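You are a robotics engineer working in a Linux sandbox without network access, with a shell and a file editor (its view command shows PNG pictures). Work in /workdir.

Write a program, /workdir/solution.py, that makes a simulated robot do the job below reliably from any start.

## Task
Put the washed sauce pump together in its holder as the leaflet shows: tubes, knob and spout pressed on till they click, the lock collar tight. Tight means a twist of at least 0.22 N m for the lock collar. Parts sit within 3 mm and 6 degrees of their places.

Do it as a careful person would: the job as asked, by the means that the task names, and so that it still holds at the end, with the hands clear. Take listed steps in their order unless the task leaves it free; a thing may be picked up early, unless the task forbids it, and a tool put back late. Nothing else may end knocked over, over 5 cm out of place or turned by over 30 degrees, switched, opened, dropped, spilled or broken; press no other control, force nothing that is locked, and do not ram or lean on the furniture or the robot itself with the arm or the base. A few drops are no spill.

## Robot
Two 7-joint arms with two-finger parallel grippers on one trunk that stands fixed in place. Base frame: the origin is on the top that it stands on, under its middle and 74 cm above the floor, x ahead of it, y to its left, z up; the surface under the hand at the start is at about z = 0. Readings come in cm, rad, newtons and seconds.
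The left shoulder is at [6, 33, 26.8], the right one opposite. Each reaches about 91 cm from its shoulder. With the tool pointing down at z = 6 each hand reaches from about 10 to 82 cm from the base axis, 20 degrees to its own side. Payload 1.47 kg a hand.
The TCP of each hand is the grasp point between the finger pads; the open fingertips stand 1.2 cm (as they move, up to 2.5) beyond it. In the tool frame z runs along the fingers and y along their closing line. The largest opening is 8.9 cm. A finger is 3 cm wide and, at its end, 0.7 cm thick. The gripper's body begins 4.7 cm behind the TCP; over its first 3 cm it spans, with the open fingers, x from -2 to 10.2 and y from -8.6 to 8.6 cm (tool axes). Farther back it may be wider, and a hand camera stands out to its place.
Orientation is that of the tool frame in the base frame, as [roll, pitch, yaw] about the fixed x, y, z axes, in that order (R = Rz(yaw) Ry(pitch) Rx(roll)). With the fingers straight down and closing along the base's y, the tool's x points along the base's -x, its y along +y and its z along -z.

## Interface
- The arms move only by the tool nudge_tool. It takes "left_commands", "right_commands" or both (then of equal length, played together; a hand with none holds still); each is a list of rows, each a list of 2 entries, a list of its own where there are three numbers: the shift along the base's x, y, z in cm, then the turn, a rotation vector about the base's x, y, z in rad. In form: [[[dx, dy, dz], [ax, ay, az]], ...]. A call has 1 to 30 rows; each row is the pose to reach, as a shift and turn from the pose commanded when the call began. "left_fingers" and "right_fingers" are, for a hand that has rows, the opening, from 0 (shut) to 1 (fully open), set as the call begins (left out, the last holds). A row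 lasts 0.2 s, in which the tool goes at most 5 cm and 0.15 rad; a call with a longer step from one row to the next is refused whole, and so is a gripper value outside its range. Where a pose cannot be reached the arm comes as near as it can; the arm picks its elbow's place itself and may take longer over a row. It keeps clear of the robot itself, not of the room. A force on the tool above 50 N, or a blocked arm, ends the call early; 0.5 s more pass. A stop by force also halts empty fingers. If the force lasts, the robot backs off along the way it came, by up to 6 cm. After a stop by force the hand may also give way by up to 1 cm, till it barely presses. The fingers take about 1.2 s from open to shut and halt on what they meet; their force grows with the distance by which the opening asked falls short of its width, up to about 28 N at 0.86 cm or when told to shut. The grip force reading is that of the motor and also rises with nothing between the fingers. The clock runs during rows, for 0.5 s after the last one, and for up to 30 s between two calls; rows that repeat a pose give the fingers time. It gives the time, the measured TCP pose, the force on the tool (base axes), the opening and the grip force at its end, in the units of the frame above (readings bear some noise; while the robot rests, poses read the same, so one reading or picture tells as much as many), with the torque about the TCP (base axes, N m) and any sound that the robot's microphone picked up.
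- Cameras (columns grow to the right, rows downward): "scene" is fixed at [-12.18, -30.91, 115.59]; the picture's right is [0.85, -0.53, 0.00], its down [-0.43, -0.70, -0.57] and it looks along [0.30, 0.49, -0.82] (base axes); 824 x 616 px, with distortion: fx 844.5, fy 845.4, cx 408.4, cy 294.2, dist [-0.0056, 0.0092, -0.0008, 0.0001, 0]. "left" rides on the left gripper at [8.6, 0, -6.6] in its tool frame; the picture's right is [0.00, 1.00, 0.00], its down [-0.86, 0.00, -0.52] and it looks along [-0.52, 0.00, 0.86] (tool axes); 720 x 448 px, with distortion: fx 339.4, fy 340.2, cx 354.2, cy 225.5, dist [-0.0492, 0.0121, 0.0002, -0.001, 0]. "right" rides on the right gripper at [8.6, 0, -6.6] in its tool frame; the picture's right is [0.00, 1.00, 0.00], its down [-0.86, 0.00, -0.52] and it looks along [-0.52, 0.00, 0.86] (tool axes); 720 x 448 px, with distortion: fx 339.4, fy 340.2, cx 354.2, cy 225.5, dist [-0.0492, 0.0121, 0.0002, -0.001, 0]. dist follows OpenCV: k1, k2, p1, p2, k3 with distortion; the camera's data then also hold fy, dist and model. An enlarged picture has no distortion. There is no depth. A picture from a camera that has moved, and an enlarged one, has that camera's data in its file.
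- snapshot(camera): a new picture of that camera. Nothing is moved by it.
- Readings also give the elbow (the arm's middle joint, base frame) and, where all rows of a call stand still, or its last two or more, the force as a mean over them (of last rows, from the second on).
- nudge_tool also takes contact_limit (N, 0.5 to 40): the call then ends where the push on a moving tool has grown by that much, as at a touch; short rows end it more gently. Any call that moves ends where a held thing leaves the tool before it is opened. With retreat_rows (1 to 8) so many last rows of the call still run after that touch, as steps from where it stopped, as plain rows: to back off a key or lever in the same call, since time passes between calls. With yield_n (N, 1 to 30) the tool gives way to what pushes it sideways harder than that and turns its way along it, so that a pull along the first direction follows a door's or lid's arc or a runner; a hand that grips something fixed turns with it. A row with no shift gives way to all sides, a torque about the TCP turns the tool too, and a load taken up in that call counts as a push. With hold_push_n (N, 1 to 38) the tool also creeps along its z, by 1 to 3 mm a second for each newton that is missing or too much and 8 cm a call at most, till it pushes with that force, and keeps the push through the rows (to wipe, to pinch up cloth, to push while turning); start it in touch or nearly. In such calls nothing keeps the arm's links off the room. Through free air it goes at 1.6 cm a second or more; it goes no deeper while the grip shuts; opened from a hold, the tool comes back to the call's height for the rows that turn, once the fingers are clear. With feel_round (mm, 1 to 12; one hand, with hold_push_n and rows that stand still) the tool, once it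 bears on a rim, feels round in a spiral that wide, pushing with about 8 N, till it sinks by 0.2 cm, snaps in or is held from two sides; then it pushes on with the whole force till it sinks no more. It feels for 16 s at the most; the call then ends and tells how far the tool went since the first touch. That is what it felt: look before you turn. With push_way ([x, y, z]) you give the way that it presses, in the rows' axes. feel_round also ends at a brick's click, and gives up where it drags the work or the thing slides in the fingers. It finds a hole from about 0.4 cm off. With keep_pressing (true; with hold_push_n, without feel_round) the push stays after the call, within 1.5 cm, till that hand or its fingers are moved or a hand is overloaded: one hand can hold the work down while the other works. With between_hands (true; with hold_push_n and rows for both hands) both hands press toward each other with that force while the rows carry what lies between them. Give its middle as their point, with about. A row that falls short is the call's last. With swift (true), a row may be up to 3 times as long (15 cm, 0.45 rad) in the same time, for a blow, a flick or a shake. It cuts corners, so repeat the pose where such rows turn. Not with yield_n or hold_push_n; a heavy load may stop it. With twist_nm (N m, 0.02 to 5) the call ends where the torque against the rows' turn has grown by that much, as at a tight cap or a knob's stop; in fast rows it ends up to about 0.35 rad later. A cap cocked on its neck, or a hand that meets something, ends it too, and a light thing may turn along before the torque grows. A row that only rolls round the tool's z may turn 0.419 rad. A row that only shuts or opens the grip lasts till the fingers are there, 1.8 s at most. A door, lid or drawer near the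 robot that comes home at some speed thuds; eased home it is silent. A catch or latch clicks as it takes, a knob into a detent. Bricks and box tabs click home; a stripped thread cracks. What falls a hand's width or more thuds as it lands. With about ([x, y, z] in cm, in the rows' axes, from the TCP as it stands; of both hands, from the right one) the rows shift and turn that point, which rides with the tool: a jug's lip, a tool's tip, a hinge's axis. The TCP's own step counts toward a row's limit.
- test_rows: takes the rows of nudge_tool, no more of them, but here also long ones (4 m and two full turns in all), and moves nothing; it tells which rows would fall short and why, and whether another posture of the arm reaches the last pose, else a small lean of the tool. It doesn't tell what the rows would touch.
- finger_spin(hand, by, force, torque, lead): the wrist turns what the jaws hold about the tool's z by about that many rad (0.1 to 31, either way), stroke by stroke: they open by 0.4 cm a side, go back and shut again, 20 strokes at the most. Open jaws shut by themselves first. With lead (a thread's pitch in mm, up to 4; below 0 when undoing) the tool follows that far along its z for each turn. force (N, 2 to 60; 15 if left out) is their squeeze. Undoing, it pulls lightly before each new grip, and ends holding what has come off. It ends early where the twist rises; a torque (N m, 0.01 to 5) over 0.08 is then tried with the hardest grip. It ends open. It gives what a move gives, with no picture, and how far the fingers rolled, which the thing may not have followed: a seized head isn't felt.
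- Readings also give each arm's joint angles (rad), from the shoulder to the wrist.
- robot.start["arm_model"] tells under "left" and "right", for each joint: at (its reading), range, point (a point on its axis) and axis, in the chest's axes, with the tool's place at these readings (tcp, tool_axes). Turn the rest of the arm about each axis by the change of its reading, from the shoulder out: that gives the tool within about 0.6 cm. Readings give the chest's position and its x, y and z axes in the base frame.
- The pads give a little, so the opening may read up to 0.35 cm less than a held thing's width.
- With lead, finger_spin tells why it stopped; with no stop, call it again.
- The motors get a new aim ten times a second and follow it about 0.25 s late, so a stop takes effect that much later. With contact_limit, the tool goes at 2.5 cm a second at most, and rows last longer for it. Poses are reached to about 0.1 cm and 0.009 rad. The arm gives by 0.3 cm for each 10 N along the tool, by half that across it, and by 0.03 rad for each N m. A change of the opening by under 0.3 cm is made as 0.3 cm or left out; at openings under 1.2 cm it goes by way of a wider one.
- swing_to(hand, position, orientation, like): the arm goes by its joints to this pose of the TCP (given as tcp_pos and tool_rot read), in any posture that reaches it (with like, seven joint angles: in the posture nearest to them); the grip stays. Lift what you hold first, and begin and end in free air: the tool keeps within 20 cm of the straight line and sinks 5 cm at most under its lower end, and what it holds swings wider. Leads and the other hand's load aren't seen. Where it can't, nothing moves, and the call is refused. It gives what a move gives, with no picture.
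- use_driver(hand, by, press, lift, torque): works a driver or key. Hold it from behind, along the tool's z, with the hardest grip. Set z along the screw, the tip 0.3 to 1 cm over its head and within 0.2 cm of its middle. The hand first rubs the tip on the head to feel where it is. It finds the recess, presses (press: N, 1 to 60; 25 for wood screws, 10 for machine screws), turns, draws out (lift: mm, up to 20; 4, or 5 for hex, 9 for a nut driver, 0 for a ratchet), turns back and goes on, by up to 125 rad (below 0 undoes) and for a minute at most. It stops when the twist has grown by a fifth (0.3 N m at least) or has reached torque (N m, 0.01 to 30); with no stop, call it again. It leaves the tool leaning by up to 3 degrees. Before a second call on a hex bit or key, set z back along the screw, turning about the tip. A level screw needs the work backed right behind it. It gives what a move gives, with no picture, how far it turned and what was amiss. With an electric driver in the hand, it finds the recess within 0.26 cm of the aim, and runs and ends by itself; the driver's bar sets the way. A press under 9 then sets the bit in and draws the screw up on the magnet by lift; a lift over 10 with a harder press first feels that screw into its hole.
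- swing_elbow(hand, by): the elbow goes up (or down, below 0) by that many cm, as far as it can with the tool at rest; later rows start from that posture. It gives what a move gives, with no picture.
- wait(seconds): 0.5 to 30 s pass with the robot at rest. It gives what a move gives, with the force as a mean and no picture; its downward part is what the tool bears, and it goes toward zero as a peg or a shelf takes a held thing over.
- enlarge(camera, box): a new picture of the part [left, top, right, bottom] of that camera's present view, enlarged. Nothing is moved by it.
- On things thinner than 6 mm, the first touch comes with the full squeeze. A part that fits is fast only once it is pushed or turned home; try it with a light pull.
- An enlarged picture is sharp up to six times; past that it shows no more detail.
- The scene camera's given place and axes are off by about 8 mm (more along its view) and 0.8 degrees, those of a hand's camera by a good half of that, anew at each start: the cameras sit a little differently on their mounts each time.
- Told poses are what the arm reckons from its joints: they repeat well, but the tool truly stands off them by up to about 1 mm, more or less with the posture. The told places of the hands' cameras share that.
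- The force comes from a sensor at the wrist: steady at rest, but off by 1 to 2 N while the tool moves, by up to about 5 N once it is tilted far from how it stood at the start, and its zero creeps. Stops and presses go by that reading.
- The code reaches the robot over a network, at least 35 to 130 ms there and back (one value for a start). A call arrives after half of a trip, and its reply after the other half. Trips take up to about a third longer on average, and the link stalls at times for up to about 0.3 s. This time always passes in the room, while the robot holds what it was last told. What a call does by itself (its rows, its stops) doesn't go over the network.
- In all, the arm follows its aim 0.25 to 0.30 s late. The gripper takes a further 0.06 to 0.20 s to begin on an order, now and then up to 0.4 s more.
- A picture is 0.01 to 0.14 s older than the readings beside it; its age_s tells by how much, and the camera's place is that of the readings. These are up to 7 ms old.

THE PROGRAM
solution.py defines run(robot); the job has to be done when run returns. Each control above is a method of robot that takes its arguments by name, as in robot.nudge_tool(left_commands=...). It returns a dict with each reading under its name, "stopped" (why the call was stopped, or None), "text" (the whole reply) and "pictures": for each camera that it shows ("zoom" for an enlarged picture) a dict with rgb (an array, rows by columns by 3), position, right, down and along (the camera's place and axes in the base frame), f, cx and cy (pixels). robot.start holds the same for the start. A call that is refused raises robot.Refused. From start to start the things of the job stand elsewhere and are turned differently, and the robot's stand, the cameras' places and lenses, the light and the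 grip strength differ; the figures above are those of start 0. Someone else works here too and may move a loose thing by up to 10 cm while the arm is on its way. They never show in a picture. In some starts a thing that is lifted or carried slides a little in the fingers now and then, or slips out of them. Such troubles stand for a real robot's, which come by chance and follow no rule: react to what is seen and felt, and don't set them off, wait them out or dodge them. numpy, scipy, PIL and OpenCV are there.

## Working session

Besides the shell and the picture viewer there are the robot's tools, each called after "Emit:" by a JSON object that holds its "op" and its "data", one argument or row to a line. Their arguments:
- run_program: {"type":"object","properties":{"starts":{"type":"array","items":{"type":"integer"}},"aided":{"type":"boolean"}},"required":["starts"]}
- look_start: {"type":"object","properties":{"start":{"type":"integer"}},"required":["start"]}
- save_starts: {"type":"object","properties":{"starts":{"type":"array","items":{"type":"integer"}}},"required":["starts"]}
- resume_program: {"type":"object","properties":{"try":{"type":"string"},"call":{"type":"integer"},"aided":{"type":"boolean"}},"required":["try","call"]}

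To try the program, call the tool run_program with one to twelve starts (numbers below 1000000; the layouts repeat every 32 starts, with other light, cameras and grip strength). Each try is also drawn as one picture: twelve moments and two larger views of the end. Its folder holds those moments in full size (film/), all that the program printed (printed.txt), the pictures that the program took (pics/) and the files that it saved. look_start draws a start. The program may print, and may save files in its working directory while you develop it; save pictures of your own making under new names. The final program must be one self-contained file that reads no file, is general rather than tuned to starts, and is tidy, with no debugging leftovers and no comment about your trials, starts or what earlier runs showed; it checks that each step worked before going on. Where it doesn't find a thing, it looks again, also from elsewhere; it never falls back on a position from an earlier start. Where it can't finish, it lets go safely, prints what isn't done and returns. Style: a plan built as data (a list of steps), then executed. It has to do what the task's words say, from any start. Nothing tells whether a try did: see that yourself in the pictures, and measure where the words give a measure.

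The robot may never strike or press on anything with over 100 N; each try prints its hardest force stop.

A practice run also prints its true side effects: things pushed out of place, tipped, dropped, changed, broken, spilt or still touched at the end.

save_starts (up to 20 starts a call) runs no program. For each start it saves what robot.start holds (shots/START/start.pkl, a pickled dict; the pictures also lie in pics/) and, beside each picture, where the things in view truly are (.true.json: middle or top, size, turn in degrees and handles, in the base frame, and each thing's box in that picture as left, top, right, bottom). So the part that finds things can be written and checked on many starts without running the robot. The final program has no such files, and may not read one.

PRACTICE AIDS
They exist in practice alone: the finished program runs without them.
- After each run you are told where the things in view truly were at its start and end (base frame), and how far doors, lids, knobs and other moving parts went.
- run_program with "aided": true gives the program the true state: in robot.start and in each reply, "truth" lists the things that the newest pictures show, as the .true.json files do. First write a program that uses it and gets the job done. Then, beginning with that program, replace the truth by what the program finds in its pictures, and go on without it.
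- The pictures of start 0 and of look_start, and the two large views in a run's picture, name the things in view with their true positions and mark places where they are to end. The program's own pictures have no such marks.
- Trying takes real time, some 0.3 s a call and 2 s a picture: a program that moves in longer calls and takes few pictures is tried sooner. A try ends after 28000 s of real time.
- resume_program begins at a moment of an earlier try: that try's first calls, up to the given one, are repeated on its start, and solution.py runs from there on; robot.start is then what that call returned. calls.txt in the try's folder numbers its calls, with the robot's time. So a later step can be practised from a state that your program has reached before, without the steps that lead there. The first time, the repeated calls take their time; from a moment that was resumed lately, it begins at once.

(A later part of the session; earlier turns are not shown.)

```bash
cd /workdir && cat src/c_arm.py
```

```text
# ---------------------------------------------------------------- the arms

WIDEST = 8.9
GATE = 30.0         # the height at which the hand swings by its joints
# Balls round the links of the left arm stretched upward: link, x, y, z from the shoulder, radius.
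LINK_BALLS = np.array([
    (0, 0, 0, -27, 6.3), (0, 0, 0, -21, 5), (0, 0, 0, -16, 4.8), (1, 0, 0, -10, 4.8), (1, 0, 0, -5, 4.8),
    (1, 0, 0, 0, 5), (2, 0, -8.5, 0, 5), (2, 0, -8.5, 6, 4.4), (2, 0, -5, 12, 4.6), (2, 0, 0, 16, 5),
    (3, 1, 0, 22, 5), (3, 5.2, 0, 29.3, 5), (4, 5.2, 8, 29.3, 4.8), (4, 1, 7, 35, 4.4), (4, -2.5, 0, 41, 4.4),
    (5, -2.5, 0, 47, 4.2), (5, -2.5, 4.5, 53, 3.5), (5, -2.5, 7, 58, 3), (5, -2.5, 6.5, 63.5, 3.8),
    (6, -2.5, 0, 63.5, 4.2), (6, -10.1, 0, 64, 4.2), (6, -10.1, 0, 70, 4)])
# Balls round the gripper: x, y, z in the tool frame, radius.
HAND_BALLS = np.array([(0, 0, -14, 4.2), (0, -2, -8.5, 3.4), (0, 2, -8.5, 3.4), (8.8, 0, -8.5, 2.6),
                       (6, 0, -12, 1.8), (-4.5, 0, -10, 2), (0, -5.5, -5.5, 2), (0, 5.5, -5.5, 2),
                       (0, -2, -1, 1.7), (0, 2, -1, 1.7)])
# Balls round the pole between the arms and its head.
POLE_BALLS = np.r_[np.linspace((0, 0, 10, 3), (-12.7, 0, 51, 3), 12), np.linspace((-13, 0, 54, 4), (-17, 0, 70, 4), 5),
                   [(-12, 0, 80, 9)]]
HAND_BODY = (Block((-2.2, -5.1, -8), (2.8, 5.1, -4.7)), Block((-3.8, -5.1, -18), (3.8, 5.1, -8)),
             Block((-5.8, -1.9, -12.2), (-3.3, 1.9, -8.1)), Block((3, -1.5, -13.8), (10, 1.5, -10)),
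             Block((6.9, -2.3, -10.5), (10.8, 2.3, -5.8)))


def tip(width):
    """How far the fingertips stand beyond the TCP at this opening."""
    return np.sqrt(5.5 ** 2 - (width / 2 - 0.9) ** 2) - 3.0


def finger_blocks(width):
    """The fingers' plates and ribs at an opening, and the knuckles and links behind them."""
    y, z = width / 2, tip(width)
    near = [(1.6, y + 0.7, z - 4.3, z), (0.8, y + 1.4, z - 4.3, z - 1.1)]
    far = [(1.5, y + 2.1, z - 5.8, z - 4.3), (1.4, 5.3 + 0.39 * width, -8, -3.4)]
    return [[Block((-x, side * y, back), (x, side * out, front)) for x, out, back, front in group for side in (-1, 1)]
            for group in (near, far)]


def finger_shape(width):
    """The name of the fingers' shape at an opening."""
    name = f"fingers {width}"
    if name not in SHAPES:
        SHAPES[name] = Shape(*sum(finger_blocks(width), []))
    return name


class Hand:
    """Points of the gripper at an opening, and of what it holds, in the tool frame."""

    def __init__(self, width, load=np.zeros((0, 3))):
        near, far = finger_blocks(width)
        self.fingers = np.concatenate([block.skin(0.45)[:, 0] for block in near])
        self.body = np.concatenate([block.skin(1.4)[:, 0] for block in (*far, *HAND_BODY)])
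        self.bulk = np.concatenate([self.body, load] + [block.skin(1.4)[:, 0] for block in near])

    def clears(self, relief, tools, margin):
        """For each tool pose, whether the gripper can come straight down to it with this margin."""
        fits = relief.gap(apply(tools, self.fingers), margin) > 0.14
        fits[fits] = relief.gap(apply(tools[fits], self.body), margin + 0.6) > 0.4 + margin / 2
        return fits


class Arm:
    """One arm: its kinematics, its readings and its moves."""

    def __init__(self, rig, side):
        self.rig, self.side = rig, side
        model, chest = rig.readings["arm_model"][side], np.array(rig.readings["chest position"])
        self.at, (self.lowest, self.highest) = np.array(model["at"]), np.array(model["range"]).T
        self.pivots, self.axes = np.array(model["point"]) + chest, unit(model["axis"])
        self.crosses = np.cross(np.eye(3), self.axes[:, None])
        self.tcp = pose(model["tcp"] + chest, Rotation.from_matrix(np.transpose(model["tool_axes"])).as_matrix())
        self.shoulder = self.pivots[0]
        self.sign = np.sign(self.shoulder[1])
        link = LINK_BALLS[:, 0].astype(int)
        stretched = inverse(self.frames(np.zeros((1, 7)))[0, link])
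        centres = apply(stretched, (self.shoulder + LINK_BALLS[:, 1:4] * [1, self.sign, 1])[:, None])[:, 0]
        self.centres = np.r_[centres, apply(self.tcp, HAND_BALLS[:, :3])]
        self.link, self.radii = np.r_[link, [8] * len(HAND_BALLS)], np.r_[LINK_BALLS[:, 4], HAND_BALLS[:, 3]]
        self.pairs = np.nonzero(self.link[:, None] + 3 <= self.link)
        self.aim = self.tool        # the pose last commanded
        self.load = None            # the thing held, with its pose in the tool frame
        self.load_width = 0.0

    # -- readings

    def read(self, name):
        return np.array(self.rig.readings[f"{self.side}_{name}"])

    @property
    def tool(self):
        return pose(self.read("tcp_pos"), Rotation.from_euler("xyz", self.read("tool_rot")).as_matrix())

    @property
    def joints(self):
        return self.read("joint angles")

    @property
    def width(self):
        return float(self.read("grip_width"))

    @property
    def held(self):
        """The thing in the hand, with its pose in the base frame."""
        return Thing(self.load.kind, self.tool @ self.load.T)

    @property
    def load_gone(self):
        return self.load is not None and self.width < self.load_width - 0.35

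    @property
    def hand(self):
        return Hand(self.width, self.load.points(1.0)) if self.load else Hand(self.width)

    # -- kinematics

    def frames(self, q):
        """For postures (n, 7), how the base and each link have moved from the model's posture."""
        angle = (q - self.at)[..., None, None]
        R = np.eye(3) + np.sin(angle) * self.crosses + (1 - np.cos(angle)) * (self.crosses @ self.crosses)
        moves = pose(self.pivots - (R @ self.pivots[..., None])[..., 0], R)
        frames = np.tile(np.eye(4), (len(q), 8, 1, 1))
        for j in range(7):
            frames[:, j + 1] = frames[:, j] @ moves[:, j]
        return frames

    def solve(self, goals, q, rounds):
        """Postures near q for tool poses, and whether they reach them."""
        for _ in range(rounds):
            frames = self.frames(q)
            tool, R = frames[:, 7] @ self.tcp, frames[:, :7, :3, :3]
            axes = (R @ self.axes[..., None])[..., 0]
            pivots = (R @ self.pivots[..., None])[..., 0] + frames[:, :7, :3, 3]
            error = np.c_[(goals[..., :3, 3] - tool[:, :3, 3]) / 30, turn_between(tool, goals)]
            J = np.concatenate([np.cross(axes, tool[:, None, :3, 3] - pivots) / 30, axes], 2)
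            change = (J @ np.linalg.solve(np.swapaxes(J, 1, 2) @ J + 5e-4 * np.eye(6), error[..., None]))[..., 0]
            change /= np.maximum(1, np.abs(change).max(1, keepdims=True) / 0.6)
            q = np.clip(q + change, self.lowest + 0.06, self.highest - 0.06)
        return q, np.linalg.norm(error, axis=1) < 5e-3

    def balls(self, q):
        frames = self.frames(q)[:, np.minimum(self.link, 7)]
        return (frames[..., :3, :3] @ self.centres[..., None])[..., 0] + frames[..., :3, 3]

    def room(self, q, relief):
        """For postures, the least distance of the arm from itself, the rest of the robot and the things."""
        balls, (i, j) = self.balls(q), self.pairs
        own = np.linalg.norm(balls[:, i] - balls[:, j], axis=2) - self.radii[i] - self.radii[j]
        others, radii = self.rig.balls_beside(self)
        beside = np.linalg.norm(balls[:, 6:, None] - others, axis=3) - self.radii[6:, None] - radii
        links = (self.link > 1) & (self.link < 8)
        above = balls[:, links, 2] - self.radii[links] - relief.top(balls[:, links], 6.0)
        return np.minimum.reduce([own.min(1), beside.min((1, 2)), above.min(1)])

    def polar(self, tools):
        """Tool poses as distance from the shoulder, azimuth, height, roll and a vector of tilt."""
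        out, tilt = tools[:, :3, 3] - self.shoulder, tipping(-UP, tools[:, :3, 2])
        around = azimuth(out)
        roll = wrap(azimuth((rotation(-tilt) @ tools[:, :3, :1])[..., 0]) - around)
        return np.c_[np.hypot(out[:, 0], out[:, 1]), around, tools[:, 2, 3], roll,
                     (spin(-around) @ tilt[..., None])[..., 0]]

    def from_polar(self, k):
        places = self.shoulder * [1, 1, 0] + np.c_[k[:, 0] * np.cos(k[:, 1]), k[:, 0] * np.sin(k[:, 1]), k[:, 2]]
        return pose(places, spin(k[:, 1]) @ rotation(k[:, 4:]) @ downward(k[:, 3]))

    def present_polar(self):
        """The commanded pose in polar form, with the roll counted as the wrist is wound."""
        k, wound = self.polar(self.aim[None])[0], self.sign * self.joints[6]
        k[3] = wound + wrap(k[3] - wound)
        return k

    def gates(self, k):
        """For polar poses, the like ones high over the table, and the plain postures there."""
        hang = max(0, self.load.points(1.0)[:, 2].max() - 2.5) if self.load else 0
        gates = np.clip(k, [29, -3, GATE + hang, -2.7, 0, 0, 0], [42, 3, GATE + hang, 2.7, 0, 0, 0])
        seeds = [0, -0.5, 0, 2.2, 0, 1.35, 0] + self.sign * gates[:, [1, 0, 0, 0, 0, 0, 3]] * [-1, 0, 0, 0, 0, 0, 1]
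        return gates, self.solve(self.from_polar(gates), seeds, 4)[0]

    def approaches(self, goals, relief):
        """For tool poses, what it costs to reach them from their gates, and the postures in which that ends."""
        ends = self.polar(goals)
        gates, q = self.gates(ends)
        for part in (0.2, 0.4, 0.6, 0.8, 0.9):
            q = self.solve(self.from_polar(gates + part * (ends - gates)), q, 2)[0]
        q, good = self.solve(goals, q, 5)
        room, slack = self.room(q, relief), np.minimum(q - self.lowest, self.highest - q)
        cost = 0.6 * (4 - room).clip(0) + 4 * (0.35 - slack).clip(0).sum(1) + 3 * (0.4 - q[:, 5]).clip(0)
        return np.where(good & (room > 0.8) & (q[:, 5] > 0.15), cost, np.inf), q

    def follow(self, path, relief):
        """The posture in which the arm would end a path of tool poses, or None if it cannot follow."""
        passed = [self.joints]
        for goal in path:
            q, good = self.solve(goal[None], passed[-1][None], 4)
            if not good[0] or np.abs(q[0] - passed[-1]).max() > 0.7:
                return None
            passed.append(q[0])
        room = self.room(np.array(passed), relief)
        return passed[-1] if room.min() > min(0.5, room[0] - 0.5) else None

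    # -- paths

    def line(self, start, *ends):
        """Tool poses a row apart along straight lines."""
        path = []
        for end in ends:
            shift, turn = end[:3, 3] - start[:3, 3], turn_between(start, end)
            parts = steps(0, 1, 1 / max(np.linalg.norm(shift) / 3.5, np.linalg.norm(turn) / 0.13, 1))[1:, None]
            path.extend(pose(start[:3, 3] + parts * shift, rotation(parts * turn) @ start[:3, :3]))
            start = end
        return path

    def crossing(self, end, relief, floor):
        """A path to a polar pose: up, round the shoulder over everything and no lower than floor, and down."""
        start = self.present_polar()
        change = end - start
        rows = max(np.linalg.norm([change[0], change[1] * max(start[0], end[0]), change[2]]) / 3.5,
                   (np.hypot(change[1] + change[3], np.linalg.norm(change[4:]))
                    + abs(change[1]) * max(np.linalg.norm(start[4:]), np.linalg.norm(end[4:]))) / 0.13, 1)
        arc = self.from_polar(start + steps(0, 1, 1 / rows)[:, None] * change)
        goal, points = arc[-1].copy(), apply(arc, self.hand.bulk)
        needed = arc[:, 2, 3] + np.maximum(2 - relief.gap(points, 2.6), floor - points[..., 2].min(1))
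        rising, falling = np.maximum.accumulate(needed), np.maximum.accumulate(needed[::-1])[::-1]
        apart = np.abs(np.arange(len(arc))[:, None] - np.arange(len(arc))).clip(1) - 1
        arc[:, 2, 3] = np.maximum(arc[:, 2, 3], (np.minimum(rising, falling) - 2.0 * apart).max(1))
        return self.line(self.aim, *arc, goal)

    # -- moves

    def rows(self, path):
        path = np.array(path)
        return np.stack([path[:, :3, 3] - self.aim[:3, 3], turn_between(self.aim, path)], 1).tolist()

    def can_run(self, path):
        path = path[::-1][::1 + (len(path) - 1) // 30][::-1]
        try:
            reply = self.rig.robot.test_rows(**{f"{self.side}_commands": self.rows(path)})
        except self.rig.robot.Refused:
            return False
        return "every row is in reach" in reply["text"]

    def run(self, path, width=None, **options):
        """Plays tool poses as rows; gives the reason if they were stopped."""
        if width is not None:
            options[f"{self.side}_fingers"] = float(np.clip(width / WIDEST, 0, 1))
        for first in range(0, len(path), 30):
            part = path[first:first + 30]
            reply = self.rig.call("nudge_tool", **{f"{self.side}_commands": self.rows(part)}, **options)
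            stopped = reply["stopped"] or (any("out of reach" in name for name in reply) and "out of reach")
            self.aim = self.tool if stopped else part[-1]
            self.check_load()
            if stopped:
                return stopped
        return None

    def move(self, *ends, **options):
        return self.run(self.line(self.aim, *ends), **options)

    def travel(self, path):
        """Plays a path through free air."""
        stopped = self.run(path)
        if stopped:
            raise Trouble(f"the {self.side} arm was stopped: {stopped}")

    def check_load(self):
        if self.load_gone:
            raise Trouble(f"the {self.load.kind} left the fingers")

    def fingers(self, width):
        self.run([self.aim], width)

    def settle(self, goal):
        """Takes out most of what the tool stands aside of a pose."""
        error = (goal - self.tool)[:3, 3]
        if np.linalg.norm(error[:2]) > 0.08:
            self.move(shifted(self.aim, 0.55 * error))

    def sink(self, goal, stride, limit):
        """Goes to a pose in short rows, up to a touch; gives the reason if it was stopped."""
        return self.run(list(pose(steps(self.aim[:3, 3], goal[:3, 3], stride)[1:], goal[:3, :3])), contact_limit=limit)

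    def rise(self, height):
        if height > 0.1:
            self.move(shifted(self.aim, height * UP))

    def cross(self, end, relief, onward=(), floor=0.0, like=None):
        """Goes to a polar pose if the arm can go on from there, and would end in a posture like the given one."""
        path = self.crossing(end, relief, floor)
        q = self.follow([*path, *onward], relief)
        if q is None or (like is not None and np.abs(q - like).max() > (1.5 if self.load else 0.75)) or not self.can_run([*path, *onward]):
            return False
        self.travel(path)
        return True

    def go(self, goal, relief, then=(), floor=0.0, opening=None):
        """Takes the tool to a pose from which it can go on through the poses `then`; False if it cannot."""
        (cost,), (q,) = self.approaches(np.array([goal, *then][-1:]), relief)
        if opening is not None and abs(opening - self.width) > 0.2:
            self.rise(floor + 2.5 - self.aim[2, 3])
            self.fingers(opening)
        end, onward = self.polar(goal[None])[0], self.line(goal, *then)
        return cost < np.inf and (self.cross(end, relief, onward, floor, q)
                                  or (self.swing(end, relief) and self.cross(end, relief, onward, floor)))

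    def swing(self, end, relief):
        """Rises and goes by the joints to the gate of a polar pose; False if that is not safe or not possible."""
        (here, there), (_, q) = self.gates(np.array([self.present_polar(), end]))
        if not self.cross(here, relief):
            return False
        tools = self.frames(np.linspace(self.joints, q, 25))[:, 7] @ self.tcp
        if relief.gap(apply(tools, self.hand.bulk), 2.6).min() < 1.5:
            return False
        goal = self.from_polar(there[None])[0]
        try:
            reply = self.rig.call("swing_to", hand=self.side, position=goal[:3, 3].tolist(), like=q.tolist(),
                                  orientation=Rotation.from_matrix(goal[:3, :3]).as_euler("xyz").tolist())
        except Trouble:
            return False
        self.aim = self.tool if reply["stopped"] else goal
        self.check_load()
        return not reply["stopped"]


class Rig:
    """The robot with its latest readings."""

    def __init__(self, robot):
        self.robot, self.readings = robot, dict(robot.start)
        self.left, self.right = Arm(self, "left"), Arm(self, "right")
        self.first_pictures, self.heard = robot.start["pictures"], []

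    def call(self, name, **arguments):
        try:
            reply = getattr(self.robot, name)(**arguments)
        except self.robot.Refused as refusal:
            raise Trouble(f"{name} was refused: {refusal}") from None
        self.readings.update(reply)
        self.heard.append(str(reply.get("heard") or ""))
        return reply

    def balls_beside(self, arm):
        """Centres and radii of balls round the other arm and the pole."""
        other = self.right if arm is self.left else self.left
        return np.r_[other.balls(other.joints[None])[0], POLE_BALLS[:, :3]], np.r_[other.radii, POLE_BALLS[:, 3]]
```

```bash
cd /workdir && cat src/d_vision.py
```

```text
# ---------------------------------------------------------------- pictures

SLANTS = 8          # edges are sorted into so many directions
CELL = 4            # pixels to a cell of the maps of colours and of what is in the way


def ramp(value, low, high):
    return np.clip((value - low) / (high - low), 0, 1)


def colour_maps(rgb):
    """For each colour, how well each pixel fits it (0 to 1), with the table taken as white."""
    image = cv2.resize(rgb, None, fx=0.5, fy=0.5, interpolation=cv2.INTER_AREA).astype(np.float32) + 4
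    pale = image[-largest(-image) > 0.72 * largest(image)]
    pale = pale[pale[:, 1] >= np.percentile(pale[:, 1], 35)] if len(pale) else np.full((1, 3), 200)
    image /= np.median(pale, 0)
    light = largest(image)
    r, g, b = np.moveaxis(image, 2, 0) / (light + 0.08)
    maps = {"red": ramp(r - np.maximum(g, b), 0.15, 0.35), "green": ramp(g - np.maximum(r, b), 0.06, 0.2),
            "yellow": ramp(np.minimum(r, g) - b, 0.06, 0.16) * ramp(light, 0.45, 0.7),
            "blue": ramp(b - r, 0.17, 0.35)}
    maps["steel"] = 1 - np.maximum.reduce(list(maps.values()))
    maps.update({name: cv2.dilate(maps[name], np.ones((2, 2))) for name in ("red", "green", "yellow")})
    maps["black"] = maps["steel"] * ramp(light, 0.8, 0.6)
    return {name: (255 * fits).astype(np.uint8) for name, fits in maps.items()}


def edge_maps(image):
    """For each direction and then for any, the distance of each pixel from an edge of that direction, in quarter pixels."""
    dx, dy = (cv2.Sobel(image, cv2.CV_16S, *order) for order in ((1, 0), (0, 1)))
    best = (dx.astype(np.float32) ** 2 + dy.astype(np.float32) ** 2).argmax(2)[..., None]
    dx, dy = (np.take_along_axis(d, best, 2)[..., 0] for d in (dx, dy))
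    floor = max(3.5 * np.median(np.hypot(dx, dy)), 0.11 * np.median(image))
    edges = cv2.Canny(dx, dy, floor, 1.8 * floor, L2gradient=True) > 0
    slant = np.arctan2(dx, -dy) * SLANTS / np.pi
    maps = [~edges | (np.abs((slant - k + SLANTS / 2) % SLANTS - SLANTS / 2) > 0.85) for k in range(SLANTS)] + [~edges]
    return np.array([(4 * cv2.distanceTransform(m.astype(np.uint8), cv2.DIST_L2, 3).clip(0, 63)).astype(np.uint8)
                     for m in maps])


def camera_pose(picture):
    axes = Rotation.from_matrix(np.transpose([picture[name] for name in ("right", "down", "along")]))
    return pose(picture["position"], axes.as_matrix())


class View:
    """A picture, made ready for matching shapes to it; balls (x, y, z, radius) stand for the robot."""

    def __init__(self, picture, mount_error, balls):
        rgb = np.ascontiguousarray(picture["rgb"])
        self.size = np.array(rgb.shape[1::-1])
        self.f, self.centre = np.array([picture["f"], picture.get("fy", picture["f"])]), (picture["cx"], picture["cy"])
        if picture.get("dist") is not None:
            K = np.array([[self.f[0], 0, self.centre[0]], [0, self.f[1], self.centre[1]], [0, 0, 1]])
            rgb = cv2.undistort(rgb, K, np.array(picture["dist"], float))
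        self.told, self.mount_error = camera_pose(picture), mount_error
        self.balls, self.fingers, self.tool = balls, [], None
        self.image = cv2.GaussianBlur(rgb, (0, 0), 0.8)
        self.colours, self.edges = colour_maps(rgb), edge_maps(self.image)
        busy = cv2.blur((self.edges[SLANTS] < 4).astype(np.float32), (2 * round(self.f[0] / 90) + 1,) * 2)[::2, ::2]
        self.colours["coil"] = (self.colours["steel"] * ramp(busy, 0.1, 0.3)).astype(np.uint8)
        self.drawn, self.ranges = {}, None

    @property
    def camera(self):
        return self.told @ self.mount_error

    def pixels(self, points):
        """For points in the camera's frame, their pixels and whether they lie in the picture."""
        u, v = (points[..., k] / np.maximum(points[..., 2], 1) * float(self.f[k]) + float(self.centre[k]) for k in (0, 1))
        return u, v, (points[..., 2] > 1) & (u > 1) & (v > 1) & (u < self.size[0] - 3) & (v < self.size[1] - 3)

    def robot_ranges(self, rays, limit=np.inf):
        """How many of their lengths rays from the camera go until they meet the robot."""
        eye, lengths = self.camera[:3, 3], np.linalg.norm(rays, axis=1)
        ways, radii = (self.balls[:, :3] - eye).astype(np.float32), self.balls[:, 3].astype(np.float32)
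        along = unit(rays).astype(np.float32) @ ways.T
        hit = (along > 0) & (np.sum(ways ** 2, 1) - along ** 2 < radii ** 2)
        met = np.where(hit, along - radii / 2, np.inf).min(1, initial=np.inf) / lengths
        return np.min([met] + [thing.trace(eye, rays, limit) for thing in self.fingers], 0)

    def draw(self, things):
        """Notes how far off the robot and these things are in each cell of the picture."""
        v, u = np.mgrid[CELL / 2:self.size[1] + CELL / 2:CELL, CELL / 2:self.size[0] + CELL / 2:CELL]
        rays = np.c_[(np.c_[u.ravel(), v.ravel()] - self.centre) / self.f, np.ones(u.size)] @ self.camera[:3, :3].T
        drawn, self.drawn = self.drawn, {}
        for thing in (None, *things):
            key = thing and (thing.kind, thing.T.tobytes(), self.mount_error.tobytes())
            if key not in drawn:
                drawn[key] = (thing.trace(self.camera[:3, 3], rays) if thing else self.robot_ranges(rays)).astype(np.float16)
            self.drawn[key] = drawn[key]
        self.ranges = np.min(list(self.drawn.values()), 0).astype(np.float32).reshape(u.shape)

    def sample(self, points):
        """For points in the camera's frame, their whole pixels and whether they can be seen."""
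        u, v, seen = self.pixels(points)
        u, v = ((w + 0.5).astype(np.int32) * seen for w in (u, v))
        return u, v, seen & (points[..., 2] < self.ranges.take(v // CELL * self.ranges.shape[1] + u // CELL) + 0.4)

    def evidence(self, shape, poses, tolerance, count):
        """For poses of a shape: the sum and the weight of the votes of its edges, and of its colours."""
        relative = (inverse(self.camera) @ poses).astype(np.float32)
        R, origin = relative[:, :3, :3], relative[:, None, :3, 3]
        places, tangents, facing = shape.outline(-(origin @ R)[:, 0], count)
        places, tangents = apply(relative, places), tangents @ np.swapaxes(R, 1, 2)
        u, v, seen = self.sample(places)
        du, dv = (tangents[..., k] - places[..., k] / np.maximum(places[..., 2], 1) * tangents[..., 2] for k in (0, 1))
        slant = np.rint(np.arctan2(dv, du) * (SLANTS / np.pi)).astype(np.int32)
        width = 4 * np.hypot(1.2, tolerance * self.f[0] / np.maximum(origin[..., 2], 5), dtype=np.float32)
        pixel, area = v * int(self.size[0]) + u, int(self.size.prod())
        along, across = (1 / (1 + (self.edges.take((slant + k & SLANTS - 1) * area + pixel) / width) ** 2)
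                         for k in (0, SLANTS // 2))
        weight = (seen & facing) * np.minimum(np.abs(du) + np.abs(dv), 1)
        votes = [(weight * (along - 0.35 * across)).sum(1), weight.sum(1), 0, 0]
        for colour, points in shape.paints:
            u, v, seen = self.sample(apply(relative, points))
            votes[2] += (self.colours[colour][v // 2, u // 2] * seen).sum(1) / 255
            votes[3] += seen.sum(1)
        return np.array(np.broadcast_arrays(*votes))

    def outline(self, thing, others):
        """The places and tangents of those edge points of a thing that are in sight, in its own frame."""
        camera = self.camera
        eye = camera[:3, 3]
        places, tangents, seen = (found[0] for found in thing.shape.outline(local(thing.T, eye)[None]))
        rays = apply(thing.T, places) - eye
        seen &= self.pixels(rays @ camera[:3, :3])[2]
        seen &= np.abs(np.sum(unit(rays) * (tangents @ thing.T[:3, :3].T), 1)) < 0.95
        seen[seen] = self.robot_ranges(rays[seen], 1) > 1
        for other in (thing, *others) if seen.any() else ():
            seen[seen] = other.trace(eye, rays[seen], 1) > 1
        return places[seen], tangents[seen]

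    def offsets(self, places, tangents, span):
        """For edge points: the direction across the edge, how far off that way (within about span)
        the picture has an edge, how clear that is, and the size of a pixel there."""
        camera = self.camera
        across = unit(np.cross(places - camera[:3, 3], tangents))
        pixel = local(camera, places)[:, 2] / self.f[0]
        reach = np.hypot(span, 1.5 * pixel)
        marks = np.linspace(-2, 2, 1 + 2 * int(np.clip(np.mean(2.5 * reach / pixel), 5, 40)))
        lines = places[:, None] + (reach[:, None] * marks)[..., None] * across[:, None]
        profile = 0
        for along in (-0.07, 0, 0.07):
            u, v, _ = self.pixels(local(camera, lines + along * tangents[:, None]).astype(np.float32))
            profile += cv2.remap(self.image, u, v, cv2.INTER_LINEAR, borderMode=cv2.BORDER_REPLICATE) / 3
        slope = np.linalg.norm(np.gradient(profile, marks[1] - marks[0], axis=1), axis=2) * (pixel / reach)[:, None]
        left, middle, right = slope[:, :-2], slope[:, 1:-1], slope[:, 2:]
        faint = (2.5 + 0.028 * profile[:, 1:-1, 1]) * max(1, 0.5 + 2.5 * span)
        clearness = (middle >= np.maximum(left, right)) * middle ** 2 / (middle ** 2 + faint ** 2)
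        peak = np.arange(len(places)), (clearness * np.exp(-marks[1:-1] ** 2 / 2)).argmax(1)
        between = 0.5 * (left - right)[peak] / np.minimum((left - 2 * middle + right)[peak], -1e-6)
        offset = reach * (marks[1:-1][peak[1]] + between.clip(-0.5, 0.5) * (marks[1] - marks[0]))
        return across, offset, clearness[peak], pixel


def nudged(T, twist, about):
    return shifted(turned(T, twist[..., 3:], about), twist[..., :3])


def fit(thing, views, slack, span, others=(), axes=np.eye(3), pivot=None, mount_slack=0.0):
    """Moves a thing so that its edges lie on those of the pictures; gives the share of them that do.

    slack is how far it is expected to shift along and turn about the given axes.  With
    mount_slack the error of the camera's mount, which the views share, is fitted as well."""
    start, mount = thing.T, views[0].mount_error.copy()
    pivot = thing.middle if pivot is None else pivot
    scales, x = np.r_[slack, np.broadcast_to(mount_slack, 6)], np.zeros(12)
    spans = np.geomspace(span, 0.05, 3 + int(np.log2(span / 0.05)))
    for span in spans:
        if span in spans[[0, -2]]:
            outlines = [(view, *view.outline(thing, others)) for view in views]
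        rows = [np.zeros((0, 15))]
        for view, places, tangents in (outline for outline in outlines if len(outline[1])):
            places = apply(thing.T, places)
            across, offset, clearness, pixel = view.offsets(places, tangents @ thing.T[:3, :3].T, span)
            eye, R = view.camera[:3, 3], view.camera[:3, :3]
            rows.append(np.c_[across @ axes, np.cross(places - pivot, across) @ axes, -across @ R,
                              -np.cross(places - eye, across) @ R, offset, clearness, np.hypot(0.02, 0.5 * pixel)])
        rows = np.concatenate(rows)
        J, (offset, clearness, noise) = rows[:, :12] * scales, rows[:, 12:].T
        step = np.zeros(12)
        for _ in range(4):
            weight = 0.15 * clearness / noise ** 2 / (1 + ((offset - J @ step) / np.hypot(span / 2, noise)) ** 2) ** 2
            step = np.linalg.solve(J.T * weight @ J + np.eye(12), J.T * weight @ offset - x)
        x += step
        twists = (x * scales).reshape(4, 3)
        thing.T = nudged(start, (twists[:2] @ axes.T).ravel(), pivot)
        views[0].mount_error[:] = mount @ pose(twists[2], rotation(twists[3]))
    return np.sum(clearness / (1 + ((offset - J @ step) / (2 * noise)) ** 4)) / (len(rows) + 5)


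# ---------------------------------------------------------------- finding things

# The ways in which a part can lie on the table, as turns about its x and then about y (degrees).
RESTS = {
    "ball": ((0, 0),), "barrel": ((0, 0), (0, 87), (0, 180)), "tube": ((0, 0), (0, 93), (0, 180)),
    "spring": ((0, 0), (0, 90)), "plunger": ((0, 0), (0, 96)), "cover": ((0, 0),),
    "collar": ((0, 0), (0, 90), (0, 180)), "ring": ((0, 0), (0, 90)), "knob": ((0, 0), (0, 63), (0, 180)),
    "spout": ((0, 0), (90, 9), (-90, 9), (180, 4)),
}


def rests(kind):
    """The poses in which a part lies on the table, with the middle of its main solid over the origin."""
    shape = SHAPES[kind]
    axes = Rotation.from_euler("xy", RESTS[kind], degrees=True).as_matrix()
    core = (shape.solids[0].low + shape.solids[0].high) / 2
    return pose(-(axes @ core) * [1, 1, 0] - apply(pose(axes=axes), shape.skin(0.3))[..., 2].min(1)[:, None] * UP, axes)


def match(shape, poses, views, tolerance, count, doubt=0.04):
    """How well the pictures show a shape at each of these poses (0 to 1); doubt weighs what is out of sight."""
    votes, middles = np.zeros((4, len(poses))), apply(poses, shape.middle[None])[:, 0]
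    for view in views:
        u, v, _ = view.pixels(points := local(view.camera, middles))
        margin = 0.5 * shape.reach * view.f[0] / points[:, 2].clip(3)
        within = np.flatnonzero((points[:, 2] > 3) & (np.abs(np.c_[u, v] - view.size / 2)
                                                     < view.size / 2 + margin[:, None]).all(1))
        for chunk in np.array_split(within, 1 + len(within) * count // 30000) if len(within) else ():
            votes[:, chunk] += view.evidence(shape, poses[chunk], tolerance, count)
    doubt *= np.sqrt(len(views))
    colour = votes[2] / (votes[3] + doubt * 16) if shape.paints else 1
    count = min(count, shape.edge_count)
    return votes[0] / (votes[1] + doubt * count) * (0.15 + 0.85 * colour ** 2)


def hints(colour, points, views):
    """For points, the share of the views that show that colour and an edge close by."""
    votes, seeing = np.zeros(len(points)), np.zeros(len(points))
    for view in views:
        u, v, seen = view.sample(seen_as := local(view.camera, points))
        width = view.f[0] / np.median(seen_as[seen, 2]) if seen.any() else 1
        near = cv2.dilate(view.colours[colour], np.ones((int(0.5 * width) + 1,) * 2))[v // 2, u // 2] / 255
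        votes += seen * near * (view.edges[SLANTS, v, u] < min(250, 4 * 1.7 * width))
        seeing += seen
    return votes / (seeing + 0.2)


def distinct(kind, poses, scores, count, apart):
    """The best poses that differ from each other."""
    ends = {"ball": [], "ring": [], "spring": [], "cover": [(4, 0, 0)], "spout": [(4, 0, 0), (0, 0, 0)]}
    marks = apply(poses, np.array([SHAPES[kind].middle, *ends.get(kind, [(0, 0, 0)])])).reshape(len(poses), -1)
    chosen, left = [], np.argsort(-scores)[:100 * count]
    while len(left) and len(chosen) < count:
        chosen.append(left[0])
        left = left[np.linalg.norm(marks[left] - marks[left[0]], axis=1) > apart]
    return poses[chosen]


def climb(kind, poses, rate, spread, freedom=np.ones(6)):
    """The few best poses that random steps, ever smaller, lead to from the best of these."""
    shape = SHAPES[kind]
    poses = distinct(kind, poses, rate(poses, 0.8 * spread, 36), 70, 2 * spread)
    freedom = freedom / np.repeat([1, max(0.8 * shape.reach, 2.5)], 3)
    for keep in (50, 36, 24, 16, 10, 7, 5, 4):
        twists = RANDOM.normal(size=(len(poses), 36, 6)) * RANDOM.uniform(0.2, 1.2, (len(poses), 36, 1))
        twists[:, 0] = 0
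        tries = nudged(poses[:, None], spread * freedom * twists, apply(poses, shape.middle[None]))
        scores = rate(tries.reshape(-1, 4, 4), 0.7 * spread, 110).reshape(len(poses), -1)
        poses = distinct(kind, tries[np.arange(len(poses)), scores.argmax(1)], scores.max(1), keep, 0.8)
        spread *= 0.78
    return poses


def place_fixture(kind, views, middles, yaws, spread, blur):
    """The likeliest pose of a thing that stands flat on the table, in views that disagree by about blur."""
    def rate(poses, tolerance, count):
        return match(SHAPES[kind], poses, views, max(tolerance, blur), 2 * count, doubt=0.8)

    guesses = pose(middles[:, None], spin(yaws)).reshape(-1, 4, 4) @ pose(-SHAPES[kind].middle * [1, 1, 0])
    poses = climb(kind, guesses, rate, spread, np.array([1, 1, 0, 0, 0, 1]))
    return Thing(kind, poses[0]), rate(poses[:1], blur, 200)[0]


def first_guesses(kind, views, region, reliefs):
    """Poses of a part, lying in each of its ways, wherever in the region the pictures hint at it."""
    shape, guesses = SHAPES[kind], []
    core = (shape.solids[0].low + shape.solids[0].high) / 2
    spots = region(np.clip(0.2 * shape.reach, 0.45, 1.0))
    tops = [relief.top(spots, 0.8).clip(None, 3)[:, None] for relief in reliefs]
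    places = np.r_[spots + tops[0] * UP, (spots + tops[1] * UP)[(tops[1] > tops[0] + 0.3)[:, 0]]]
    for rest in rests(kind):
        likely = places[hints(shape.solids[0].colour, places + apply(rest, core[None]), views) > 0.5]
        turns = spin(ROUND if kind in ("cover", "spout") or 0.1 < lean(rest) < 3 else ROUND[:1])
        level = (pose(likely[:, None], turns) @ rest).reshape(-1, 4, 4)
        leaning = level[RANDOM.integers(len(level), size=min(8 * len(level), 6000))] if len(level) else level
        twists = RANDOM.normal((0, 0, 0.3, 0, 0, 0), (0.3, 0.3, 0.4, 0.35, 0.35, 0.1), (len(leaning), 6))
        guesses += [level, nudged(leaning, twists, apply(leaning, core[None])[:, 0])]
    return np.concatenate(guesses)


def search(kind, views, region, fixed, others):
    """The likeliest place of a part in a region, and a score for it (0 to 1).

    fixed are the things that it may lie on but not under, others the rest of the known things."""
    shape, ground, everything = SHAPES[kind], Relief(fixed), Relief(fixed + others)
    hull = scatter(shape.skin(0.3), 40)
    inner = shape.middle + 0.8 * (hull - shape.middle)
    for view in views:
        view.draw(fixed + others)

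    def rate(poses, tolerance, count):
        scores = match(shape, poses, views, tolerance, count)
        best = np.argsort(-scores)[:6000]
        points, middles = apply(poses[best], hull), apply(poses[best], shape.middle[None])[:, 0]
        sunk, afloat = -ground.gap(points, 0.1) - 0.2 - tolerance, everything.gap(points, 0.4) - 0.2
        faults = 0.06 * sunk.clip(0, 5) + 0.04 * afloat.clip(0)
        for other in others:
            apart = np.linalg.norm(middles - other.middle, axis=1)
            near = np.flatnonzero(apart < shape.reach + other.shape.reach)
            inside = other.shape.depth(local(other.T, apply(poses[best[near]], inner))) > -0.1
            faults[near] += 0.5 * inside.mean(1) + (apart[near] < 0.9) * (other.kind == kind)
        rated = np.full(len(poses), -9.0)
        rated[best] = scores[best] - faults
        return rated

    guesses = first_guesses(kind, views, region, (ground, everything))
    if not len(guesses):
        return None, 0
    poses = climb(kind, guesses, rate, np.clip(0.15 * shape.reach, 0.45, 0.75))
    scores = rate(poses, 0.07, 300)
    things = [Thing(kind, T) for T in poses[scores >= scores.max() - 0.12]]
    qualities = np.array([refine(thing, views, everything, fixed + others) for thing in things])
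    scores = (rate(np.array([thing.T for thing in things]), 0.06, 400) + qualities) / 2
    return things[scores.argmax()], scores.max()


def refine(thing, views, relief, others, span=0.2):
    """Fits a lying part to the pictures: flat on the table or the rack if it fits so as well as in any other way."""
    free, turn = Thing(thing.kind, thing.T), 0.25 / max(thing.shape.reach, 2.5)
    best = fit(free, views, [span, span, 0.2, turn, turn, turn], span, others)
    if thing.kind == "ball":
        free.T = pose(free.middle - free.shape.middle)
    thing.T, ways = free.T, rests(thing.kind)
    up = free.T[2, :3]
    if thing.kind in ("cover", "spout"):
        ups = ways[:, 2, :3]
    else:
        ups = ways[:, 2, :3] @ spin(azimuth(-up)).T
    nearest = ups[np.argmax(ups @ up)]
    level = turned(free.T, tipping(free.T[:3, :3] @ nearest, UP), free.middle)
    lowest = apply(level, thing.shape.skin(0.3))[:, 2].min()
    floor = min((0, RACK), key=lambda z: abs(z - lowest))
    if abs(lowest - floor) < 0.45 and nearest @ up > 0.98:
        flat = Thing(thing.kind, shifted(level, (floor - lowest) * UP))
        quality = fit(flat, views, [span, span, 0, 0, 0, turn], span, others)
        if quality > best - 0.05 and abs(relief.gap(flat.points(0.3), 0.1)) < 0.9:
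            thing.T, best = flat.T, quality
    return best
```

```bash
cd /workdir && cat src/e_scene.py
```

```text
# ---------------------------------------------------------------- what stands where

# Where each part's lower end lies in the finished pump, in the foot's frame.
SEATS = {"ball 1": (*BIG, 2.65), "ball 2": (*SMALL, 2.65), "barrel": (*BIG, 2.6), "tube": (*SMALL, 2.6),
         "spring": (*BIG, 4.1), "plunger": (*BIG, 8.6), "cover": (0, 0, 10.5), "collar": (*BIG, 11.4),
         "ring 1": (*BIG, 13.0), "ring 2": (*BIG, 14.2), "knob": (*BIG, 17.45), "spout": (*SMALL, 13.25)}
# The order in which parts are looked for, and the least score at which each counts as found.
WANTED = {"cover": 0.42, "knob": 0.4, "spout": 0.42, "plunger": 0.36, "barrel": 0.42, "tube": 0.42,
          "ring 1": 0.3, "ring 2": 0.3, "ball 1": 0.35, "ball 2": 0.35, "collar": 0.45, "spring": 0.45}
# Where the hand stops to look over the table: x, y and yaw (degrees) in the station's frame.
SURVEY = ((16, 28, 180), (-5.4, 20, 180), (-5.4, 0, 180), (-5.4, -20, 180), (16, -28, 180), (3, -10, -90),
          (13.4, -20, 0), (-7, -20, 0), (13.4, 0, 0), (-7, 20, 0), (13.4, 20, 0), (3, 18, 90))
SECOND_SURVEY = ((24, 32, 180), (4, 34, 135), (-14, 30, 180), (-14, 8, 135), (-14, -12, 180), (0, -32, -135),
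                 (20, -34, -135), (22, -26, -45), (4, -32, 0), (-14, -10, -45), (8, 10, 45), (20, 30, 45))
SURVEY_HEIGHT = 31.0
TABLE = ((-36, -39.5), (34, 38.5))          # the corners of this job's part of the table
LEAFLET_RANGE = ((25, -18), (36, 8))        # where the leaflet's middle may stand
WORK_ROOM = (7.5, 9.0)                      # so far round the foot's middle the hand needs room
TUBE_PEG = (14.5, 16, RACK)
MOUNT_SLACK = (0.4, 0.4, 0.8, 0.01, 0.01, 0.01)


def kind_of(name):
    return name.split()[0]


def grid(low, high, spacing):
    return np.stack(np.meshgrid(*(steps(a, b, spacing) for a, b in zip(low, high)), 0.0), -1).reshape(-1, 3)


class Scene:
    """What is known of the things on the table, and the looking that keeps it so."""

    def __init__(self, rig):
        self.rig, self.arm = rig, rig.left
        self.mount = inverse(self.arm.tool) @ camera_pose(rig.readings["pictures"]["left"])
        self.mount_error = np.eye(4)
        self.station = self.foot = None
        self.leaflets = []
        self.parts, self.built = {}, set()
        self.stale = False          # whether something may have moved since the last survey

    # -- things

    def fixtures(self):
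        return [self.station, self.foot, Thing("neighbour", self.station.T), Thing("mast", pose()), *self.leaflets]

    def things(self, without=None):
        return self.fixtures() + [part for part in self.parts.values() if part is not without]

    def loose(self):
        return [name for name in self.parts if name not in self.built]

    def seat(self, name):
        return self.foot.T @ pose(SEATS[name], spin(-np.pi / 2))

    def pump(self, before=None):
        """The parts of the finished pump, or those that are built in before a given one."""
        return [Thing(kind_of(name), self.seat(name)) for name in itertools.takewhile(lambda name: name != before, SEATS)]

    def lying_on(self, part):
        """The names of the loose parts that lie over this one."""
        own, found = Relief([part]), []
        for name in self.loose():
            other = self.parts[name]
            if other is not part and np.linalg.norm(other.middle - part.middle) < other.shape.reach + part.shape.reach:
                points = other.points(0.3)
                heights = own.top(points, 0.1)
                if np.sum(heights > 0) > 3 and np.mean((points[:, 2] - heights)[heights > 0]) > 0:
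                    found.append(name)
        return found

    def crowds_the_foot(self, part):
        """Whether a part lies on the foot, or stands where the hand has to go."""
        x, y, z = np.abs(local(self.foot.T, part.points(0.5))).T
        return np.any(((x < WORK_ROOM[0]) & (y < WORK_ROOM[1]) & (z > 3.8)) | ((x < 3) & (y < 5.5)))

    def lose(self, name):
        self.parts.pop(name, None)
        self.built.discard(name)
        self.stale = True

    # -- pictures

    def view(self, picture, own=True):
        """A picture of the working hand's camera, or of another, with the robot as it stands."""
        arms = [np.c_[arm.balls(arm.joints[None])[0], arm.radii][(arm.link < 6) | (arm is not self.arm) | (not own)]
                for arm in (self.rig.left, self.rig.right)]
        view = View(picture, self.mount_error if own else np.eye(4), np.concatenate(arms + [POLE_BALLS]))
        if own:
            view.tool = view.told @ inverse(self.mount)
            view.fingers = [Thing(finger_shape(round(self.arm.width, 1)), view.tool)]
        return view

    def picture(self, *things, margin=1.2):
        """A new picture of the hand's camera, enlarged round the given points if there are any."""
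        self.rig.call("wait", seconds=0.5)
        lens = self.rig.first_pictures["left"]
        if things:
            points = local(self.arm.tool @ self.mount @ self.mount_error, np.concatenate(things))
            depth, size = points[:, 2:].clip(3), np.array(lens["rgb"].shape[1::-1]) - 1
            pixels = lens["f"] * points[:, :2] / depth + (lens["cx"], lens["cy"])
            low = (pixels - lens["f"] * margin / depth).min(0).clip(0, size)
            high = (pixels + lens["f"] * margin / depth).max(0).clip(0, size)
            half = size / 2 * max(((high - low) / size).max(), 0.25)
            middle = ((low + high) / 2).clip(half, size - half)
            if half[0] < 0.45 * size[0]:
                box = np.r_[middle - half, middle + half].round().astype(int).tolist()
                return self.view(self.rig.call("enlarge", camera="left", box=box)["pictures"]["zoom"])
        return self.view(self.rig.call("snapshot", camera="left")["pictures"]["left"])

    def tour(self, stops):
        """Pictures from those of the survey's stops that the hand can reach."""
        arm, relief, views = self.arm, Relief(self.things()), []
        for x, y, yaw in stops:
            k = arm.polar(self.station.T @ pose((x, y, SURVEY_HEIGHT), downward(np.radians(yaw)))[None])
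            k[:, [0, 3]] = k[:, [0, 3]].clip([29, -2.7], [62, 2.7])
            if arm.go(arm.from_polar(k)[0], relief, floor=SURVEY_HEIGHT - 4, opening=WIDEST):
                views.append(self.picture())
        return views

    # -- finding the fixtures

    def place_station(self, views, middles, yaws):
        for view in views:
            view.draw([])
        plates, score = place_fixture("plates", views, middles, yaws, 1.6, 1.0)
        self.station, self.foot = Thing("station", plates.T), Thing("foot", plates.T)
        return score

    def find_station(self):
        """Finds the blue holder and rack roughly, in pictures taken from where the robot stands."""
        pictures = [self.rig.call("snapshot", camera=name)["pictures"][name] for name in ("scene", "left", "right")]
        score = self.place_station([self.view(picture, own=False) for picture in pictures],
                                   grid((10, -40), (60, 70), 2.0), ROUND)
        (x0, y0), (x1, y1) = LEAFLET_RANGE
        self.leaflets = [Thing("leaflet", self.station.T @ pose((x - SHAPES["leaflet"].middle[0], y, 0)))
                         for x in (x0 + 3, x1 - 3) for y in (y0, y1)]
        return score > 0.04

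    def calibrate(self, views):
        """Fits the station, the error of the camera's mount and the leaflet to the pictures of a survey."""
        first = Thing("plates", self.station.T)
        self.place_station(views, first.middle * [1, 1, 0] + grid((-4, -4), (4, 4), 1.0),
                           azimuth(first.T[:3, 0]) + steps(-0.15, 0.15, 0.05))
        fits = []
        for depth in (0, 1.2, -1.2):
            self.mount_error[:] = pose((0, 0, depth))
            plates = Thing("plates", self.station.T)
            for span in (2.0, 0.6):
                quality = fit(plates, views, [1, 1, 0, 0, 0, 0.05], span, mount_slack=MOUNT_SLACK)
            fits.append((quality, plates.T, self.mount_error.copy()))
        quality, self.station.T, self.mount_error[:] = max(fits, key=lambda found: found[0])
        self.foot.T = self.station.T
        for view in views:
            view.draw([self.station])
        leaflet, score = place_fixture("leaflet", views, apply(self.station.T, grid(*LEAFLET_RANGE, 0.8)),
                                       azimuth(self.station.T[:3, 0]) + steps(-0.16, 0.16, 0.03), 0.7, 0.2)
        if score > 0.1:
            self.leaflets = [leaflet]
        return quality > 0.62

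    # -- finding the parts

    def spots(self, spacing):
        """Points of the table where a part may lie."""
        spots = apply(self.station.T, grid(*TABLE, spacing))
        return spots[(spots[:, 0] > -7) & (Relief(self.fixtures() + self.bases()).top(spots, 0.1) < 5)]

    def bases(self):
        return [Thing("base", pose(arm.shoulder * [1, 1, 0])) for arm in (self.rig.left, self.rig.right)]

    def shown(self, part, views):
        """How well the pictures show a part where it is taken to be (0 to 1), and how much of it is in sight."""
        others = self.things(without=part)
        sight = sum(len(view.outline(part, others)[0]) for view in views) / part.shape.edge_count
        for view in views:
            view.draw(others)
        quality = fit(Thing(part.kind, part.T), views, np.zeros(6), 0.05, others)
        return (quality + match(part.shape, part.T[None], views, 0.06, 400)[0]) / 2, sight

    def take_stock(self, views):
        """Forgets the parts that a survey does not show where they were, and looks for all that are missing."""
        for name in self.loose():
            score, sight = self.shown(self.parts[name], views)
            if sight > 0.4 and score < WANTED[name]:
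                self.lose(name)
        tube = Thing("tube", self.station.T @ pose(TUBE_PEG))
        if "tube" not in self.parts and fit(tube, views, [0.2, 0.2, 0, 0.02, 0.02, 0], 0.2, self.fixtures()) > 0.45:
            self.parts["tube"] = tube
        for name in (name for name in WANTED if name not in self.parts):
            fixed = self.fixtures() + self.bases() + [self.parts[built] for built in self.built if built != "cover"]
            part, score = search(kind_of(name), views, self.spots, fixed, list(self.parts.values()))
            if score > WANTED[name]:
                self.parts[name] = part
        self.stale = False

    def look_closely(self, name):
        """Brings a loose part's pose up to date from a new picture."""
        part = self.parts[name]
        view, others = self.picture(part.points(1.0)), self.things(without=part)
        refine(part, [view], Relief(others), others, span=0.3)
        score, sight = self.shown(part, [view])
        if sight > 0.08 and score < 0.8 * WANTED[name]:
            self.lose(name)
            raise Trouble(f"the {part.kind} is not where it was")

    def measure_load(self, view, slack):
        """Fits the thing in the hand to a picture; slack is in tool axes.  False if the picture does not bear it out."""
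        load, grip = self.arm.load, apply(view.tool, (tip(self.arm.width) - 0.6) * UP[None])[0]
        held = Thing(load.kind, view.tool @ load.T)
        quality = fit(held, [view], slack, max(slack[:3]), self.things(), view.tool[:3, :3], grip)
        if quality > 0.35:
            load.T = inverse(view.tool) @ held.T
        return quality > 0.35
```

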